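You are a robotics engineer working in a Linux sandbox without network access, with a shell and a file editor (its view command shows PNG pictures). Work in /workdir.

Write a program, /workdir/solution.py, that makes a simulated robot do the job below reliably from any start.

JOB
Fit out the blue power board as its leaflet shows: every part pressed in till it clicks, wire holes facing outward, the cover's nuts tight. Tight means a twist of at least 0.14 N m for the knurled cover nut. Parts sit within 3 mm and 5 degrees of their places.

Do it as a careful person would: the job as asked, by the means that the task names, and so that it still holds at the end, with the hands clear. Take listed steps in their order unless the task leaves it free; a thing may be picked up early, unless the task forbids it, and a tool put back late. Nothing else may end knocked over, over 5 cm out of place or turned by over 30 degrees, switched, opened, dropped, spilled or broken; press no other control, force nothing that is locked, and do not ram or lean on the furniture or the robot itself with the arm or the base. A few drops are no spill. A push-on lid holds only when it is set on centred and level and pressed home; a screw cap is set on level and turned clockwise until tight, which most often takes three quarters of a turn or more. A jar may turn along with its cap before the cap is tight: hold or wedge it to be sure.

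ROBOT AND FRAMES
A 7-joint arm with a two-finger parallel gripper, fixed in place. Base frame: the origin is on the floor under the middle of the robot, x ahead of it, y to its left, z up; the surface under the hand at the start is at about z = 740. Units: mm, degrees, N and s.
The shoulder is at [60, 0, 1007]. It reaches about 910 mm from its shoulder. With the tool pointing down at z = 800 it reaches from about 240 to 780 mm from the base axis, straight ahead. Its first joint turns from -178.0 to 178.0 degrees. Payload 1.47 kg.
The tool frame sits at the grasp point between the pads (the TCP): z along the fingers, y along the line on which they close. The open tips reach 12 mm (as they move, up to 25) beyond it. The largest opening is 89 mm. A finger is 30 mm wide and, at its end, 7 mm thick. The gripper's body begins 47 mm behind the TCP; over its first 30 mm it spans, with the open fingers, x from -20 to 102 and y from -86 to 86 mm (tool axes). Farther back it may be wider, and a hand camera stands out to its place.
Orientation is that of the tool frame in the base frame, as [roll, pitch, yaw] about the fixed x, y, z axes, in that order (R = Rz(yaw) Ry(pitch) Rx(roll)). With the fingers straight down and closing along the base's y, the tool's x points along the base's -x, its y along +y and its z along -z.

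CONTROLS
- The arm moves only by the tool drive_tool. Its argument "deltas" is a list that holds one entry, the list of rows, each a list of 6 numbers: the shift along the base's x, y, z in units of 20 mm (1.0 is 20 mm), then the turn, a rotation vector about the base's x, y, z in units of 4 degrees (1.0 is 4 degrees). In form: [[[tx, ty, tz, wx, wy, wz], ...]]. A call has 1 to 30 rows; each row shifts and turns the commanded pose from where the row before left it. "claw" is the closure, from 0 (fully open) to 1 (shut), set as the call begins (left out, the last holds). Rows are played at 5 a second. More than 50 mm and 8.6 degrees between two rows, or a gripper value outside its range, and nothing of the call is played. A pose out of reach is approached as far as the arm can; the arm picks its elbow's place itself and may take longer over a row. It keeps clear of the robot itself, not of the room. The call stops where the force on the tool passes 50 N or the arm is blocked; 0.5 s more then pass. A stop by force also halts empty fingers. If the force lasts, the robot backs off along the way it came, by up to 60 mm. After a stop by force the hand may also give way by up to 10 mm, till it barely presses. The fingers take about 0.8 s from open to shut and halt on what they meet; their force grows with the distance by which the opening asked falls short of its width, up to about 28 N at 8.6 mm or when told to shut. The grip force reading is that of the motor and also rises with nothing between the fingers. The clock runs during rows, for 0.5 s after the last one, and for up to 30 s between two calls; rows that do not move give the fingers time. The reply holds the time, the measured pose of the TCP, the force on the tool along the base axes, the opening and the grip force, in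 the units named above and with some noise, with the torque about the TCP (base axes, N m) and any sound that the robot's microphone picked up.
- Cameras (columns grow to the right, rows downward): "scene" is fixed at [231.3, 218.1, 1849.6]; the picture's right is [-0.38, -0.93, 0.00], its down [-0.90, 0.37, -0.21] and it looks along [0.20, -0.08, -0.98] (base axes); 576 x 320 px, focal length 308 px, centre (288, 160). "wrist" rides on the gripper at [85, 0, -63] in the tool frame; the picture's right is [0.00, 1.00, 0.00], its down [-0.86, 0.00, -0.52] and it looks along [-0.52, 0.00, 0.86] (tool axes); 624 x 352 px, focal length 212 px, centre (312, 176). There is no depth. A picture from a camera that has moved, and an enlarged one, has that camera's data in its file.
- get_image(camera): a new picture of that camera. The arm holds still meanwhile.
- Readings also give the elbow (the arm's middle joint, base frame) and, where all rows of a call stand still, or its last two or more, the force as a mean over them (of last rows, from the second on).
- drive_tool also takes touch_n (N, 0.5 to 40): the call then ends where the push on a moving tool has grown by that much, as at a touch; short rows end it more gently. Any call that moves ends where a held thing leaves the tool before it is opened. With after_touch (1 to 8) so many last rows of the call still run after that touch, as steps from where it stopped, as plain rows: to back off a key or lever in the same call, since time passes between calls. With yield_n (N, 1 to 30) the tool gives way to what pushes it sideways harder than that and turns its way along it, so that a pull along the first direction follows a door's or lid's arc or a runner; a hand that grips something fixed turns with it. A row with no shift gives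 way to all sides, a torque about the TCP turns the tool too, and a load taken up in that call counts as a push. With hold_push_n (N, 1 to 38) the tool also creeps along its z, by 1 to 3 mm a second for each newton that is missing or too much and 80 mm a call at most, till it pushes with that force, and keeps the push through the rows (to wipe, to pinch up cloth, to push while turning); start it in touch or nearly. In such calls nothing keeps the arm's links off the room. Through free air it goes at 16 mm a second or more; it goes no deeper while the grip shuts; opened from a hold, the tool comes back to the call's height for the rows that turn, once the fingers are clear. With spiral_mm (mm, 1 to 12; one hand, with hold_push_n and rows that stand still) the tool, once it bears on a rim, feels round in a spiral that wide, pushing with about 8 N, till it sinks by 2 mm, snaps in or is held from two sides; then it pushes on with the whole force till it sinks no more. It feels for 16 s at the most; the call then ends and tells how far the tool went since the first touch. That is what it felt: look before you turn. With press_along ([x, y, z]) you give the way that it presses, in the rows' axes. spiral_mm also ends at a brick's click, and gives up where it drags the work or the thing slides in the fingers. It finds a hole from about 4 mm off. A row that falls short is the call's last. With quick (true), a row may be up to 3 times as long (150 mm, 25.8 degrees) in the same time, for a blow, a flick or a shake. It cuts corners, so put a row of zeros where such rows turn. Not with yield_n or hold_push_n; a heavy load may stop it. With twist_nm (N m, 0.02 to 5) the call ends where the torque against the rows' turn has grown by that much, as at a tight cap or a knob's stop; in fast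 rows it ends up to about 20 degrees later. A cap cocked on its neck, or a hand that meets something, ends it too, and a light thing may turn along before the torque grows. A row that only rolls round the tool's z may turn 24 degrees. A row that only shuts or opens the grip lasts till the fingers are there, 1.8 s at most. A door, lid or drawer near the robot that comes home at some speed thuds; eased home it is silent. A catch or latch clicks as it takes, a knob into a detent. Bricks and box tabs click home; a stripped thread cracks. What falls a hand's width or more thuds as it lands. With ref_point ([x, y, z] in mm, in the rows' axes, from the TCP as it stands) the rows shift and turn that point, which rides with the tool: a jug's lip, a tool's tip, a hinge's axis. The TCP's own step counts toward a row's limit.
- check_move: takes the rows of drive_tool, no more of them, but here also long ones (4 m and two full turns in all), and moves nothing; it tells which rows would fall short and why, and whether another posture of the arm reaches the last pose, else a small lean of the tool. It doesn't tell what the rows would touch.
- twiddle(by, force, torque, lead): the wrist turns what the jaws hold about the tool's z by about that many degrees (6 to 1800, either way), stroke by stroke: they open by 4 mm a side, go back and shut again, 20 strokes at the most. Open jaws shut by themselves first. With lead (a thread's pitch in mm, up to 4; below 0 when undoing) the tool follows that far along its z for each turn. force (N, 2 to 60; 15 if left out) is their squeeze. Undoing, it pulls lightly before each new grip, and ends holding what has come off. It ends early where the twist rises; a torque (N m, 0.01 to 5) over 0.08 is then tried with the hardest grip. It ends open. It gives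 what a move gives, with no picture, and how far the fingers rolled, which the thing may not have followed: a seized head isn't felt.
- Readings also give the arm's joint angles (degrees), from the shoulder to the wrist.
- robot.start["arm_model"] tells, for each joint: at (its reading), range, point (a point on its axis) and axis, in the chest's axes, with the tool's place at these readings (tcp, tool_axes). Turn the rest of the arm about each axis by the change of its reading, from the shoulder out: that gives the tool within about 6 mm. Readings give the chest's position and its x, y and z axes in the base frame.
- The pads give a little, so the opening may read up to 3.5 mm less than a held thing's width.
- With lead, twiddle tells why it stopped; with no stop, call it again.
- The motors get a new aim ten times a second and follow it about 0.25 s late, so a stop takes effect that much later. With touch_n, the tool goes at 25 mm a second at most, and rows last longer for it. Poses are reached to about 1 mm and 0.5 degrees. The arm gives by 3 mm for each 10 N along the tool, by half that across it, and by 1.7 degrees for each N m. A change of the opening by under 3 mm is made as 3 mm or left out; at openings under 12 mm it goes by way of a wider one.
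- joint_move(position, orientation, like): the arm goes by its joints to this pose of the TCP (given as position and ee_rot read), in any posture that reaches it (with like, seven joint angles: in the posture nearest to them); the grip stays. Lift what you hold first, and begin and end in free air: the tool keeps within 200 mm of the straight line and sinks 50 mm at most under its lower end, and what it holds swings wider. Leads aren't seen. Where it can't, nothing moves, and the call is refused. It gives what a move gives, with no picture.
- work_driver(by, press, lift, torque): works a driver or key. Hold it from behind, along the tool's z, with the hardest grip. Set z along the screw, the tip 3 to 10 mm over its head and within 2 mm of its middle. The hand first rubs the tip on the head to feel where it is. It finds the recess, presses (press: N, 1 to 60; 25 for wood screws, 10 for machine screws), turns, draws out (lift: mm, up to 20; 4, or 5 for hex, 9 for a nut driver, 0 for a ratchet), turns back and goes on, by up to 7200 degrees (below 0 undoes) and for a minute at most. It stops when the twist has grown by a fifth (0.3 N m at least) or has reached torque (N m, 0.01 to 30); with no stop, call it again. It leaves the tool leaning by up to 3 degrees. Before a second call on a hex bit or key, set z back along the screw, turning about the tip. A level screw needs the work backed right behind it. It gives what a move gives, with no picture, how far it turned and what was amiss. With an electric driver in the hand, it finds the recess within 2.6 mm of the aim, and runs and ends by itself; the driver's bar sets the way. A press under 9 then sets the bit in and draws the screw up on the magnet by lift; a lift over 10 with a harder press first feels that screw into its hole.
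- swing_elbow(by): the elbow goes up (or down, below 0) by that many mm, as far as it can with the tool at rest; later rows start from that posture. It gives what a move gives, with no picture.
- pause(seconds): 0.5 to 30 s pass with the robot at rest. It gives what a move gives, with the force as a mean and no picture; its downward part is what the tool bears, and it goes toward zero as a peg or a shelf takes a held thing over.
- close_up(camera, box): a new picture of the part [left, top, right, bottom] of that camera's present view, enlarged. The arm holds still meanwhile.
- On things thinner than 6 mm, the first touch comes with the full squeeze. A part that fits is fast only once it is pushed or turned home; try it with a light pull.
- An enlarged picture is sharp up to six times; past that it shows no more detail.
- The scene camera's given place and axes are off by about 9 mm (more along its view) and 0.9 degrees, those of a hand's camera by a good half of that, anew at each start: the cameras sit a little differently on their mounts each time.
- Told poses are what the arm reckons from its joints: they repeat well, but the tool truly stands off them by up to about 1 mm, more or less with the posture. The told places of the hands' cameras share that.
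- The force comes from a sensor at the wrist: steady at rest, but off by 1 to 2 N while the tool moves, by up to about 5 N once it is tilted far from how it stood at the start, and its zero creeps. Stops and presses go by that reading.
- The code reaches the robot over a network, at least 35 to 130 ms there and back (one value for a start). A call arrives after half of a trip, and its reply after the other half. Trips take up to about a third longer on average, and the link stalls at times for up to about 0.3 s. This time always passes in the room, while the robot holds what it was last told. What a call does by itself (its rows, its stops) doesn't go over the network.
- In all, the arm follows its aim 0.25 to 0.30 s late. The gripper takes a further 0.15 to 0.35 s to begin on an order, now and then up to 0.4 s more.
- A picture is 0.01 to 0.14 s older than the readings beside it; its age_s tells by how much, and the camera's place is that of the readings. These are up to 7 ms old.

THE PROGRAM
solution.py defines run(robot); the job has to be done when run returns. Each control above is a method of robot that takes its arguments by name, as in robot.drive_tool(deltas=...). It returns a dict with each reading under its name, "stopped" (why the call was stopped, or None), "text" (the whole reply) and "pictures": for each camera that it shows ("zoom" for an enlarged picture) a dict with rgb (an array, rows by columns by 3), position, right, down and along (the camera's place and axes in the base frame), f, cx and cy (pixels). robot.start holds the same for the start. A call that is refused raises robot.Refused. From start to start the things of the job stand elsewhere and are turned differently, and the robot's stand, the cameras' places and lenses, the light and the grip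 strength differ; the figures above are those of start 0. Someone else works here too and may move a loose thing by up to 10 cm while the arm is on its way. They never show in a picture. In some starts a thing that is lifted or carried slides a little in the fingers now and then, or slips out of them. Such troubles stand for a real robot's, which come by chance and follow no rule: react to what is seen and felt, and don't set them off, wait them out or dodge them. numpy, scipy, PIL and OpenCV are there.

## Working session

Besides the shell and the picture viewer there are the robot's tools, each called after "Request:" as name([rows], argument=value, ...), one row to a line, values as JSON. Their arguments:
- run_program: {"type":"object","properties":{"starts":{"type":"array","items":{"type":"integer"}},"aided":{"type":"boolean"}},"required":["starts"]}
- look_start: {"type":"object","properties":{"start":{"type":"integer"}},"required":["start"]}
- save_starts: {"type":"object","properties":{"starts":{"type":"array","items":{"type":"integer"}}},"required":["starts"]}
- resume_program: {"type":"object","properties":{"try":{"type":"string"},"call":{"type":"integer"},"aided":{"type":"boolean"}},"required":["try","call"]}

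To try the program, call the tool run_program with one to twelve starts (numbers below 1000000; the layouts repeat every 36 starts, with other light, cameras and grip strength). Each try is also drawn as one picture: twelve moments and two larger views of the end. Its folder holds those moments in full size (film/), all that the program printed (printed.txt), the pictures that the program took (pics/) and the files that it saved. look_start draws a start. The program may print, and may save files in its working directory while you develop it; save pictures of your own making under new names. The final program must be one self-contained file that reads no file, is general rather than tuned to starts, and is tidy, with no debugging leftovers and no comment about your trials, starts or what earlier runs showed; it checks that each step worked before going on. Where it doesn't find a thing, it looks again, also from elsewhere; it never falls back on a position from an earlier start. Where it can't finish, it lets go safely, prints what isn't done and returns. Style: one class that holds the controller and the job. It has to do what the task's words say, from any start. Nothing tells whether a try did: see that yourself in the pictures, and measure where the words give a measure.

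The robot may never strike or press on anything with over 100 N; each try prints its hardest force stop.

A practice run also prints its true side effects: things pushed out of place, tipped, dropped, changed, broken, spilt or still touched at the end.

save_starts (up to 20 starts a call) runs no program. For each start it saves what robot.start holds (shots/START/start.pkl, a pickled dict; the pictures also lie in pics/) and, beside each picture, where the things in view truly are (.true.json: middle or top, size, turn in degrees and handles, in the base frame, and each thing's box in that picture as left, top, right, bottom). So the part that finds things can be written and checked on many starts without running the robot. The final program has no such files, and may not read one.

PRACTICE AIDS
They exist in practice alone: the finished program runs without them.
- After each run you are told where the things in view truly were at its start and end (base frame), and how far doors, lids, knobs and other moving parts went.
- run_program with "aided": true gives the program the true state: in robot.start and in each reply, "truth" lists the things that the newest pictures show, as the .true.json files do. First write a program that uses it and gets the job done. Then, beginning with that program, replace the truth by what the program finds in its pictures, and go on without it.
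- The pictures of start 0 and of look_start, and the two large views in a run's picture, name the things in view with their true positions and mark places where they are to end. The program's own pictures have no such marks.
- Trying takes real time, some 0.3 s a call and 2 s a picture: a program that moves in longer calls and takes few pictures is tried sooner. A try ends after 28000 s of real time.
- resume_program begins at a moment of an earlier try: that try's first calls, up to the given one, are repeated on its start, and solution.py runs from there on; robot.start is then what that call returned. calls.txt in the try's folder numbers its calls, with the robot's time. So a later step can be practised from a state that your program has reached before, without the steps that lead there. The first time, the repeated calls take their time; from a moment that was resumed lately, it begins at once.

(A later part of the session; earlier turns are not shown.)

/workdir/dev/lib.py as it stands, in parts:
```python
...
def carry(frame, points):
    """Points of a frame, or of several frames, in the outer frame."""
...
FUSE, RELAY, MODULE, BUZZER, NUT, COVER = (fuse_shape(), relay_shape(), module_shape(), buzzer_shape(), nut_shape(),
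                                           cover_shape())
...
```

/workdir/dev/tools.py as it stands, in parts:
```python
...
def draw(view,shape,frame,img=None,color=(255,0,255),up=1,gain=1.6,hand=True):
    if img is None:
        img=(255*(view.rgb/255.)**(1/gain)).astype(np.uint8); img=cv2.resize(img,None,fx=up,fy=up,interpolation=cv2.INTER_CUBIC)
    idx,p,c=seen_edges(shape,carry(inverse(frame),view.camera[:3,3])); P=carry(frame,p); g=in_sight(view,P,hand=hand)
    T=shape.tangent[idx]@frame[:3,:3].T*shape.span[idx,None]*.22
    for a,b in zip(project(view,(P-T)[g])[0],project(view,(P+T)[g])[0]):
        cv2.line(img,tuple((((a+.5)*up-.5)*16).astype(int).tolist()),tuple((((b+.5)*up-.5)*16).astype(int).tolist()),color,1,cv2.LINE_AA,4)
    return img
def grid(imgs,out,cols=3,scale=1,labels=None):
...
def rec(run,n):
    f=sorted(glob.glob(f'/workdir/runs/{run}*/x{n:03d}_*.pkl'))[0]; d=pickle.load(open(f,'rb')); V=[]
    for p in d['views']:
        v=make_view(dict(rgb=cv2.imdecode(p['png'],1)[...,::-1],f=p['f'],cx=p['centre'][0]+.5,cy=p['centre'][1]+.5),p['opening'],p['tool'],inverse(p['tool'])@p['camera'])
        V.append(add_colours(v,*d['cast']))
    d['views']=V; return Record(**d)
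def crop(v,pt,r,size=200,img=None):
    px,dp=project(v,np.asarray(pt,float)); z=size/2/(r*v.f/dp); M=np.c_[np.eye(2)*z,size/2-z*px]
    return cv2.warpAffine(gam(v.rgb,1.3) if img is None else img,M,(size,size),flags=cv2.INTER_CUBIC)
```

```bash
cd /workdir; awk '/== red fuse 1/,/== brown fuse 1/' runs/024_start14/printed.txt | cut -c1-190; echo; awk '/== teal relay 1/,/== buzzer 1/' runs/024_start27/printed.txt | cut -c1-190
```

```text
[287 413s 529] == red fuse 1
[297 426s 539]   near small tray [-0.2 0.7 0] [0 0 -0.3]
[297 426s 540] x022 insp red fuse [611.7 -96.9 747.5] up [0.97 -0.07 0.23] low 4.04 sc 59.89 0.52 0.67 lead 22.19 shade [1.01 -0.1 0.41]
[297 426s 543] grasp red fuse [F 10 risk 7.9 tilt 60 w 19 30.7 jaws [-0 -1 0]]
[302 436s 550] x023 last [0.4 0.1 0] [0 -0 -1.6] 0.5
[308 444s 556]   touch False [-0.6 0.2 1] [0.4 -0.1 1.4] zero [0 -0.3 0.4] 
[310 447s 559]   shut 19.2 [-0 -0 0.1]
[313 449s 562] x024 held [0.1 0 1.3] [0 -0 0] 0.36
[318 457s 571] x025 held [0.1 0.1 0.1] [0 -0 0] 0.31
[319 457s 572] x026 board [-0.3 0.1 0.8] [0 0 0.1] 0.61
[326 465s 580]   touch True [-0.4 -0.1 9] [0.2 -0.1 0.1] zero [-0.1 -0.2 0] 
[331 471s 588]   push 7.4:2 7.4:7 7.4:11 7.0:14 no snap 7 [-0.8 -0.3 3.2]
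[333 472s 590] x027 held [-0.1 0.1 -0.1] [-0.1 0 0.1] 0.33
[340 480s 598]   touch True [0.2 0.3 8.6] [0.3 0 0] zero [0 -0.2 0.1] 
[345 486s 605]   push 7.8:2 7.7:8 7.7:11 7.5:14 no snap 7.5 [-0.3 0 1.3]
[347 487s 607] x028 held [-0.1 0 -0.1] [-0 0 0] 0.37
[354 494s 615]   touch True [-0.3 -0.1 8.5] [0.1 -0.1 0.3] zero [0 0 0] 
[359 500s 623]   push 7.5:3 7.5:7 7.6:11 7.6:14 no snap 7.7 [0 -0.4 0.7]
[361 501s 625] x029 held [-0.1 0 -0.1] [-0 0 0] 0.34
[368 508s 632]   touch True [0 0.2 9.1] [-0.1 -0 0.5] zero [0.1 -0.1 0] 
[373 514s 640]   push 8.0:3 8.0:7 7.9:11 7.7:14 no snap 7.5 [0.1 0.2 1]
[375 515s 643] x030 held [-0.2 0 -0.2] [0 0 -0] 0.38
[379 520s 649]   touch True [-0.3 -0.3 8.9] [0.1 0.1 0.1] zero [0.1 -0.4 0.2] 
[384 526s 657]   push 7.9:3 8.0:7 7.9:11 7.6:14 no snap 7.7 [0.1 0 1.2]
[386 527s 659] x031 held [0.1 -0 -2.4] [-0 -0 0] 0.41
[392 534s 666]   touch True [-0.1 -0 11.1] [-0.2 0 0.3] zero [0.1 -0.3 0.2] 
[397 540s 672]   push 10.0:4 10.0:7 10.0:10 9.4:13 no snap 9.5 [-0.4 1.3 2.6]
[399 541s 674] x032 held [-0.1 -0 -0.1] [-0.1 0 0] 0.45
[406 548s 683]   touch True [-0.2 1.4 10.7] [-0.2 0 0] zero [0.3 -0.4 0.3] 
red fuse: it slipped out of the fingers
[411 553s 691]   ! drive_tool [] stopped in row 2: the held thing left the tool; the commanded pose is now the measured one [490.6 98.7 838.5]  
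[412 555s 692] == red fuse 2
[456 593s 737] x033 survey missing [] new [[orange fuse [774 -271 742]] [red fuse [475 91 772]] [cover [673 105 740]]]
[464 615s 748]   near board NONE
[471 621s 754] fixture board [466.1 93] -170.9 [1.2 -1 0] [0 0 0]
[471 621s 755] x034 insp red fuse [471.5 92.2 761.7] up [0.39 0.05 0.92] low 12.53 sc 33.39 0.53 0.66 lead 7.96 shade [1.21 -0.05 0.07]
[471 621s 760] grasp red fuse [F 3.2 risk 3.2 tilt 23 w 19 29 jaws [0 1 0]]
[475 634s 766] x035 last [-0.6 0.5 0] [-0 0 0.5] 0.48
[481 641s 770]   touch False [-0.1 -0.7 -0.1] [-0.4 -0.3 -0.1] zero [0.4 -0.1 0.5] 
[483 644s 772]   shut 19.6 [-0.4 0 0]
[486 646s 775] x036 held [-0 0 0.1] [0 0 0] 0.51
[490 651s 781] x037 held [-0.1 -0 -0] [0 0 -0] 0.44
[491 651s 782] x038 board [-1.5 0.9 -0] [0 0 0] 0.66
[498 659s 790]   touch True [-0.1 0.6 9.5] [-0.2 0.2 0.3] zero [0 -0.3 0] 
[507 670s 802]   push 8.4:2 7.9:6 6.9:7 6.4:10 5.7:13 4.1:12 3.4:15 SNAP 0.4 [2.9 1.4 -0.4]
[507 670s 802]   let go [478.6 96.4 757.4] tilt 0.22
[509 673s 804] == brown fuse 1

[1169 2059s 2291] == teal relay 1
[1176 2068s 2300] x100 insp teal relay [395.9 136.9 754.5] up [1 0.01 -0.03] low -0.13 sc 387.87 0.69 0.9 lead 23.87 shade [-1.02 0.01 -0.65]
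[1176 2068s 2300]   level 0.13
[1176 2068s 2301] grasp teal relay [F 5.8 risk 3.9 tilt 64 w 28 43.4 jaws [0 -1 -0]]
[1181 2078s 2306] x101 last [0.4 -0.8 0] [-0 -0 0.4] 0.73
[1185 2084s 2310]   touch False [-0.7 -0.1 0.3] [-0.2 -0.2 -0.1] zero [0.4 0.2 0.2] 
[1187 2087s 2312]   shut 29.9 [-0.3 -0.1 -0.1]
[1190 2089s 2315] x102 held [0.1 -0.1 0] [-0.2 -0 -0] 0.22
[1192 2091s 2317] REFUSED joint_move it found no way there; nothing moved
[1198 2118s 2340] x103 held [-0.1 -0 -0.2] [0.1 -0.1 -0.1] 0.31
[1199 2118s 2342] x104 board [0.2 0.9 0.3] [0 0 0.2] 0.46
[1206 2126s 2355]   touch True [0.1 0.7 17] [0 2 -5.1] zero [0.3 -2 5.2] 
[1214 2136s 2372]   push 15.1:-3 15.0:0 14.9:4 14.7:6 14.6:8 14.4:12 14.2:15 no snap 14.3 [0.4 1.5 -0.8]
[1216 2136s 2375] x105 held [0.1 0 0.1] [-0 0 0] 0.32
[1221 2142s 2386]   touch True [0.4 0.3 15.4] [0.1 -0.2 -0.3] zero [0.2 0.3 0.7] 
[1227 2150s 2399]   push 14.3:2 14.3:6 14.0:8 13.9:12 13.8:15 no snap 13.9 [-0.1 0.1 2.4]
[1229 2150s 2402] x106 held [0.1 0 0.1] [-0 -0 0] 0.31
[1236 2158s 2416]   touch True [-0.6 0 15.9] [-0.1 -0.3 0.1] zero [0.5 0.2 -0.1] 
[1242 2166s 2431]   push 14.0:3 13.9:6 13.9:9 13.9:13 13.9:16 no snap 13.9 [-0 0.1 3.1]
[1244 2167s 2434] x107 held [0.1 0 0] [0 -0 0] 0.31
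[1251 2174s 2448]   touch True [-0.3 -0.1 15.6] [-0.1 -0 0.2] zero [0.5 0 -0.2] 
[1257 2182s 2463]   push 13.8:3 13.8:6 13.7:9 13.8:12 13.9:15 no snap 14 [-0.4 0.4 3.1]
[1259 2182s 2466] x108 held [0.1 0 0.1] [-0 -0 0] 0.29
[1264 2189s 2478]   touch True [0.4 -0.3 14.8] [-0.1 0.2 0.4] zero [0.4 -0.2 -0.2] 
[1269 2195s 2489]   push 13.7:3 13.7:6 13.8:10 13.7:13 no snap 13.8 [-0 0 1.4]
[1271 2196s 2492] x109 held [0.1 -0 0] [-0 -0 -0] 0.35
[1278 2204s 2506]   touch True [-0.2 0.6 15.6] [0.1 -0.1 0.1] zero [0.2 0 -0.3] 
[1284 2211s 2521]   push 13.9:3 13.8:6 13.8:9 13.8:13 13.7:16 no snap 13.8 [-0.2 0.3 3.2]
[1286 2212s 2523] x110 held [0 0 -0] [-0.1 -0 0] 0.34
[1291 2218s 2534]   touch True [-0.1 -0.1 15.4] [0 -0.1 0.1] zero [0.2 0.2 -0.2] 
[1297 2225s 2549]   push 13.5:3 13.4:6 13.3:9 13.4:12 13.3:15 no snap 13.4 [-0.5 0.1 2.9]
[1299 2226s 2553] x111 held [0 0 0] [-0 0 0] 0.36
teal relay: it doesn't go in
[1303 2234s 2563] x112 held [0.1 0.2 0.1] [0.1 -0 0.1] 0.33
[1311 2244s 2573]   touch True [0.2 0.1 3.3] [-0.2 0.1 0.4] zero [0.5 0 0.1] 
[1311 2244s 2573]   let go [368.2 291.9 752.8] tilt 27.3
[1314 2248s 2576] == teal relay 2
[1322 2257s 2586] fixture board [555.4 -15.9] -88.5 [-0.2 0.2 0] [0 0 0.1]
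[1333 2270s 2597] x113 insp teal relay [364.2 290 757.8] up [0.01 0 1] low -0.32 sc 388.04 0.74 0.83 lead 20.57 shade [-0.88 0 -0.28]
[1333 2270s 2597]   level 0.32
[1333 2270s 2599] grasp teal relay [F 0.6 risk 0.6 tilt 1 w 28 38 jaws [-0 1 -0]]
[1338 2284s 2607] x114 last [0.9 -0.3 0] [-0 0 0] 0.79
[1343 2291s 2612]   touch False [-0.2 -0.2 -1.2] [-0.2 -0.1 0.2] zero [0.3 0.2 0.1] 
[1345 2294s 2614]   shut 28.1 [-0.2 -0.1 0.3]
[1348 2296s 2617] x115 held [-0 -0.1 0.2] [0.3 0 -0] 0.77
[1352 2302s 2625] x116 held [-0.6 -0.1 1] [-0.2 0 0.1] 0.77
[1353 2302s 2627] x117 board [0 -1.1 0.8] [0 0 -0.1] 0.63
[1360 2310s 2642]   touch True [0.3 -0.4 9.3] [0.2 -0.3 -0.4] zero [0.1 0.1 0] 
[1369 2321s 2669]   push 8.1:2 7.1:4 6.3:6 5.4:8 4.9:10 4.5:12 3.6:15 SNAP 0.9 [2.6 -1.1 0.8]
[1369 2321s 2669]   let go [603.6 -56.3 762.8] tilt 0.54
[1371 2325s 2673] == buzzer 1
```

```bash
cd /workdir/dev; cat > t.py <<'E'
from tools import *
ims=[];L=[]
for run,n,sh in (('024_start14',24,FUSE),('024_start14',25,FUSE),('024_start14',32,FUSE),('024_start27',102,RELAY),('024_start27',103,RELAY),('024_start27',111,RELAY)):
    d=rec(run,n); v=d.views[0]; f=v.tool@d.got
    ims.append(crop(v,carry(f,sh.middle),sh.radius+8,400,draw(v,sh,f))); L.append(f'{run[4:]} {n}')
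grid(ims,'/tmp/a.png',3,1,L)
E
python3 t.py; cd ..; grep -h -E "grasp|shut|held" runs/024_start*/printed.txt | awk '/grasp/{g=$0; next} /shut/{s=$5; k=1; next} /held/ && k==1 {split(g,a,"grasp "); sub(/ risk.*w /," w ",a[2]); sub(/ jaws.*/,"",a[2]); print a[2], "shut", s, "share", $NF; k=0}' | awk '{ if ($NF<0.5) print }'
```

```text
cover [F 1 w 34 44 shut 33.9 share 0.27
yellow relay [F 5.7 w 28 43.2 shut 28.3 share 0.21
red fuse [F 10 w 19 30.7 shut 19.2 share 0.36
teal relay [F 5.8 w 28 43.4 shut 29.9 share 0.22
2 pole terminal [F 9 w 15 29.9 shut 15.1 share 0.27
purple fuse [F 9.6 w 19 31.4 shut 19.7 share 0.36
```

View /tmp/a.png

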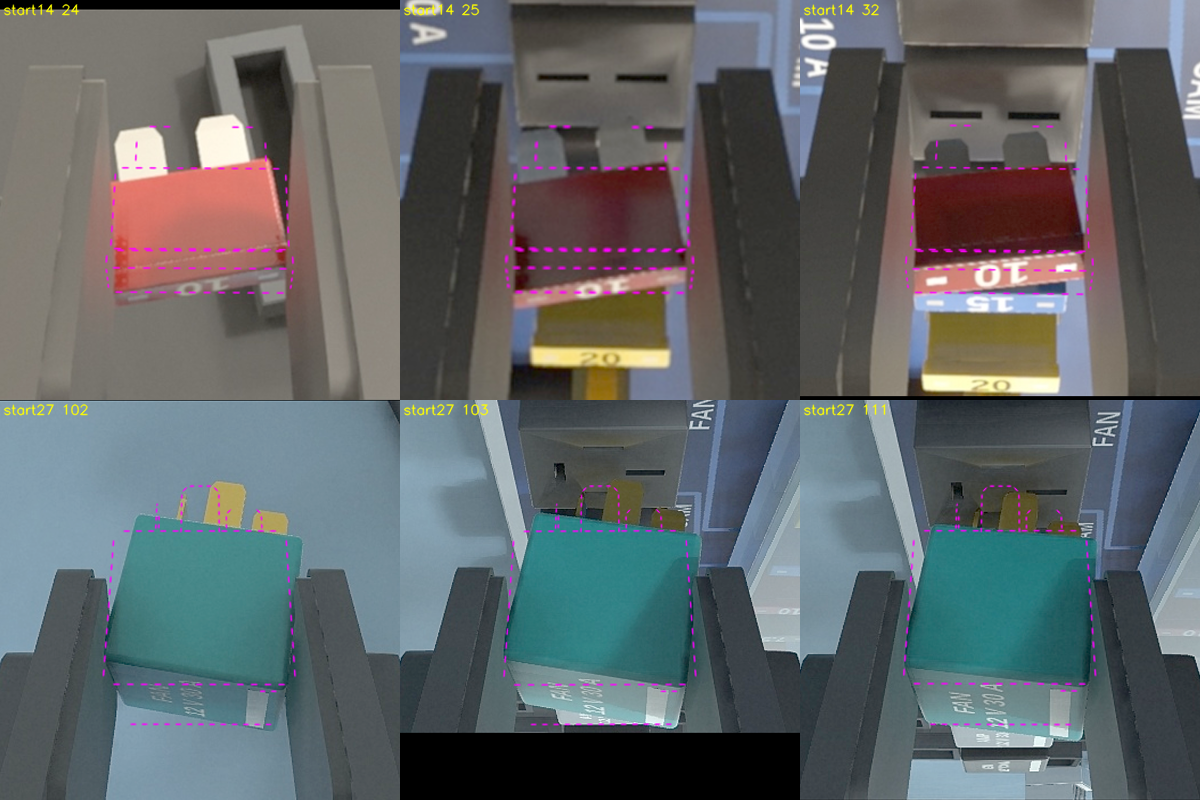

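```bash
cd /workdir; for d in runs/024_start*; do echo $d; grep -B7 -E "jaws didn't|slipped" $d/printed.txt | grep -v -E "level|near|==|^--" | cut -c1-150; done | grep -v "^$" | head -120
```

```text
runs/024_start12
[598 821s 883] x042 insp blue fuse [716.9 -131.4 742.5] up [1 0.01 0.03] low -0.12 sc 135.74 0.73 0.88 lead 67.62 shade [-0.5 0.5 0.23]
[598 821s 885] grasp blue fuse [L 37.2 risk 9.4 tilt 8 w 19 30.4 jaws [0 1 -0]]
[603 830s 889] x043 last [-0 -0.4 0] [-0 0 -0.1] 0.75
[609 838s 894]   touch False [-0.1 0.8 1.4] [-1 0.1 2.3] zero [-0.1 0 0.3] 
[611 841s 896]   shut 0 [-0.1 -0.4 1.7]
blue fuse: the jaws didn't get it
[1033 1406s 1505] x075 cover [[672.7 144.7 739.7] 94.06 0.54]
[1033 1406s 1506] grasp cover [F 1 risk 1 tilt 0 w 34 44 jaws [0 1 -0]]
[1039 1416s 1512] x076 last [0 0 0] [0 0 0] 0.45
[1043 1422s 1516]   touch False [0 0.1 -0.8] [0 0.1 0.1] zero [-0.4 -0.6 0] 
[1045 1425s 1519]   shut 33.9 [0.2 0.1 0.2]
[1049 1427s 1522] x077 held [0.1 -0.3 0] [-0.2 0 0.2] 0.27
[1050 1427s 1523]   ! drive_tool [] stopped in row 1: the held thing left the tool; the commanded pose is now the measured one [672.9 144.9 818.3]  
cover: it slipped out of the fingers
[1752 2698s 3048] x144 insp 2 pole terminal [517.8 -78.1 753.7] up [1 0 -0] low 6.71 sc 165.15 0.74 0.96 lead 32.22 shade [-0.8 -0.54 -0.23]
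[1752 2698s 3049] grasp 2 pole terminal [F 10.5 risk 6.8 tilt 64 w 15 25 jaws [0 -1 -0]]
[1758 2711s 3057] x145 last [0.1 -0.3 0] [-0 -0 -0.1] 0.77
[1761 2717s 3060]   touch False [0.1 0.8 0.4] [-0.3 0.5 -0.4] zero [0.9 -0.7 0.8] 
[1763 2720s 3062]   shut 15 [-0.4 0.5 -0.4]
[1766 2722s 3065] x146 held [0.4 0.3 0.4] [0 -0 0.1] 0.55
[1768 2723s 3068]   ! joint_move [] the held thing left the tool; the commanded pose is now the measured one [479.5 -29.7 848.7]  
2 pole terminal: it slipped out of the fingers
[2156 3230s 3645] x179 insp 5 pole terminal [389.3 19.5 747.9] up [-0.01 1 -0.02] low 0.14 sc 277.93 0.76 0.94 lead 60.41 shade [-0.79 -0.52 0]
[2156 3230s 3646] grasp 5 pole terminal [F 7.8 risk 6.1 tilt 67 w 29.2 41.8 jaws [1 0 -0]]
[2161 3244s 3655] x180 last [0.3 -0.2 0] [-0 -0 0.7] 0.65
[2169 3255s 3662]   touch True [-0.2 0.5 0.7] [-0.1 0.1 0.3] zero [0.7 -0.6 0.3] 
[2170 3257s 3663]   shut 0 [0.1 0 0.3]
5 pole terminal: the jaws didn't get it
runs/024_start14
[379 520s 649]   touch True [-0.3 -0.3 8.9] [0.1 0.1 0.1] zero [0.1 -0.4 0.2] 
[384 526s 657]   push 7.9:3 8.0:7 7.9:11 7.6:14 no snap 7.7 [0.1 0 1.2]
[386 527s 659] x031 held [0.1 -0 -2.4] [-0 -0 0] 0.41
[392 534s 666]   touch True [-0.1 -0 11.1] [-0.2 0 0.3] zero [0.1 -0.3 0.2] 
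[397 540s 672]   push 10.0:4 10.0:7 10.0:10 9.4:13 no snap 9.5 [-0.4 1.3 2.6]
[399 541s 674] x032 held [-0.1 -0 -0.1] [-0.1 0 0] 0.45
[406 548s 683]   touch True [-0.2 1.4 10.7] [-0.2 0 0] zero [0.3 -0.4 0.3] 
red fuse: it slipped out of the fingers
[776 1045s 1155] x061 insp purple fuse [658.1 -62.5 742.7] up [1 -0.01 0.03] low -0.04 sc 114.68 0.7 0.84 lead 60.73 shade [0.28 0.51 0.08]
[776 1045s 1157] grasp purple fuse [L 42.4 risk 11.1 tilt 0 w 18.9 32.5 jaws [-0 -0 1]]
[781 1056s 1163] x062 last [0.5 0.9 0] [0 0 0.6] 0.73
[789 1068s 1170]   touch True [0.1 -0.7 1.5] [-0.1 0 0.5] zero [0.2 -0.5 0.2] 
[790 1070s 1171]   shut 12.8 [-0.1 0 2.3]
purple fuse: the jaws didn't get it
[1635 2578s 2871] x143 insp module [780.2 357.8 753.7] up [0.01 -0.01 1] low -0.59 sc 677.26 0.68 0.76 lead 114.76 shade [-0.05 0.01 0.08]
[1635 2578s 2872] grasp module [F 3.5 risk 1.5 tilt 30 w 40 50.3 jaws [0 1 0]]
[1639 2587s 2877] x144 last [-0.1 0.4 0] [0 -0 0.3] 0.53
[1645 2596s 2883]   touch False [0.5 0.2 0.3] [-0.1 0 0.2] zero [1 -1.2 -0.5] 
[1647 2599s 2885]   shut 33.1 [-0.2 -0.1 1.3]
module: the jaws didn't get it
[1756 2746s 3029] x154 insp 6 pole terminal [430.3 -95.4 748] up [-0 1 -0.01] low 0.28 sc 295.07 0.66 0.92 lead 68.6 shade [-0.79 -0.53 0.04]
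[1756 2746s 3030] grasp 6 pole terminal [F 8.4 risk 5.8 tilt 64 w 34.3 46.7 jaws [1 0 -0]]
[1762 2757s 3037] x155 last [0.2 -0.5 0] [-0 0 0.4] 0.53
[1768 2765s 3042]   touch False [0.2 0 0.4] [-0.3 0 0.4] zero [0.9 -0.9 -0.6] 
[1770 2768s 3044]   shut 0 [-0.1 0.2 0.1]
6 pole terminal: the jaws didn't get it
runs/024_start27
[97 148s 233] x003 insp purple fuse [531.1 -242.7 747.5] up [0.94 -0.18 0.29] low 2.99 sc 113.28 0.56 0.94 lead 26.72 shade [0.33 0.55 0.41]
[97 148s 236] grasp purple fuse [F 8.3 risk 6.9 tilt 53 w 19 23.5 jaws [0 -1 0]]
[102 159s 245] x004 last [0.5 0.2 0] [0 -0 -1.6] 0.62
[108 168s 253]   touch False [0.9 0.9 1.1] [-0.5 -0.1 1.2] zero [0.5 0 0.1] 
[110 171s 255]   shut 0 [-0.2 -0.1 -0]
purple fuse: the jaws didn't get it
[224 384s 472] x010 insp purple fuse [528.2 -321.2 748.7] up [1 0 0.05] low 6.24 sc 143.74 0.79 0.92 lead 58.01 shade [0.33 0.58 0.08]
[224 384s 474] grasp purple fuse [L 40.6 risk 10.5 tilt 1 w 18.9 23.5 jaws [-0 -0 1]]
[229 394s 481] x011 last [-0.3 -0.3 0] [-0 0 -0.2] 0.84
[237 405s 490]   touch True [0.6 0.8 1.9] [-0 0.1 0.2] zero [0.1 0 -0.2] 
[238 407s 493]   shut 9.7 [-0 0.6 3.2]
purple fuse: the jaws didn't get it
[1556 2577s 2910] x136 insp 6 pole terminal [703.6 -287.8 752.2] up [0.2 0.77 0.61] low 1.1 sc 305.3 0.76 0.95 lead 3.47 shade [-0.81 -0.54 0.21]
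[1556 2577s 2911] grasp 6 pole terminal [F 3.3 risk 3.3 tilt 51 w 34.3 47.7 jaws [1 -0 -0]]
[1561 2586s 2917] x137 last [0.2 0.7 0] [-0 -0 0.2] 0.79
[1568 2597s 2924]   touch True [0.5 -0.2 0.3] [-0.2 0.4 0.2] zero [0.7 -0.4 0.5] 
[1569 2599s 2925]   shut 36.7 [-0.1 0.4 0.7]
6 pole terminal: the jaws didn't get it
[1582 2617s 2940] x138 insp 6 pole terminal [704.5 -286.9 751.6] up [0.19 0.77 0.61] low 0.68 sc 317.1 0.76 0.95 lead 52.46 shade [-0.84 -0.54 0.11]
[1582 2617s 2941] grasp 6 pole terminal [F 6.2 risk 6.2 tilt 51 w 34.3 47.6 jaws [1 -0 -0]]
[1587 2625s 2947] x139 last [0 -0.1 0] [-0 -0 0.1] 0.77
[1593 2633s 2952]   touch False [0.3 -0 -0.1] [0 -0.3 -0.3] zero [0.7 0.1 0.6] 
[1595 2636s 2954]   shut 36.7 [-0.1 -0.2 0.8]
6 pole terminal: the jaws didn't get it
[1607 2651s 2965] x140 insp 6 pole terminal [704.2 -286.3 751.5] up [0.2 0.76 0.62] low 0.51 sc 311.23 0.82 0.94 lead 37.34 shade [-0.8 -0.52 -0.03]
[1607 2651s 2966] grasp 6 pole terminal [F 6.9 risk 5.5 tilt 30 w 34.3 47 jaws [1 -0 -0]]
[1611 2659s 2972] x141 last [0.4 -0.6 0] [0 0 0.1] 0.68
[1613 2664s 2976]   touch False [-0.2 0.3 0.8] [0.1 0 1.5] zero [0.3 0 0.4] 
[1615 2667s 2978]   shut 37.1 [0 -0.1 -0.2]
6 pole terminal: the jaws didn't get it
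[1627 2683s 2990] x142 insp 6 pole terminal [704.3 -286.5 751.1] up [0.2 0.76 0.62] low 0.12 sc 309.2 0.8 0.94 lead 57.4 shade [-0.8 -0.52 -0.04]
[1627 2683s 2992] grasp 6 pole terminal [F 9.2 risk 7.9 tilt 52 w 34.3 48.8 jaws [1 -0 0]]
[1631 2692s 2997] x143 last [0.1 -0.3 0] [0 -0 -0] 0.75
[1637 2700s 3001]   touch False [0 -0 -0.6] [0.2 0.1 -0.4] zero [0.3 -0.3 0.5] 
[1639 2704s 3003]   shut 0 [0 0.3 -0.1]
6 pole terminal: the jaws didn't get it
[1751 2850s 3150] grasp 2 pole terminal [F 9 risk 6.8 tilt 60 w 15 29.9 jaws [-0 -1 -0]]
[1758 2865s 3159] x155 last [0.2 -0.5 0] [0 0 -0.3] 0.73
[1764 2873s 3164]   touch False [0.1 -0.9 0.2] [-0.2 -0.4 0.3] zero [0.4 -0.2 -0.4] 
[1766 2876s 3167]   shut 15.1 [0.2 -0.2 0]
[1769 2878s 3169] x156 held [-2.4 0 1.1] [0 0 -0] 0.27
[1771 2880s 3171] REFUSED joint_move it found no way there; nothing moved
[1772 2880s 3173]   ! drive_tool [] stopped in row 5: the held thing left the tool; the commanded pose is now the measured one [720.3 -49.2 847.3]  
2 pole terminal: it slipped out of the fingers
runs/024_start3
```

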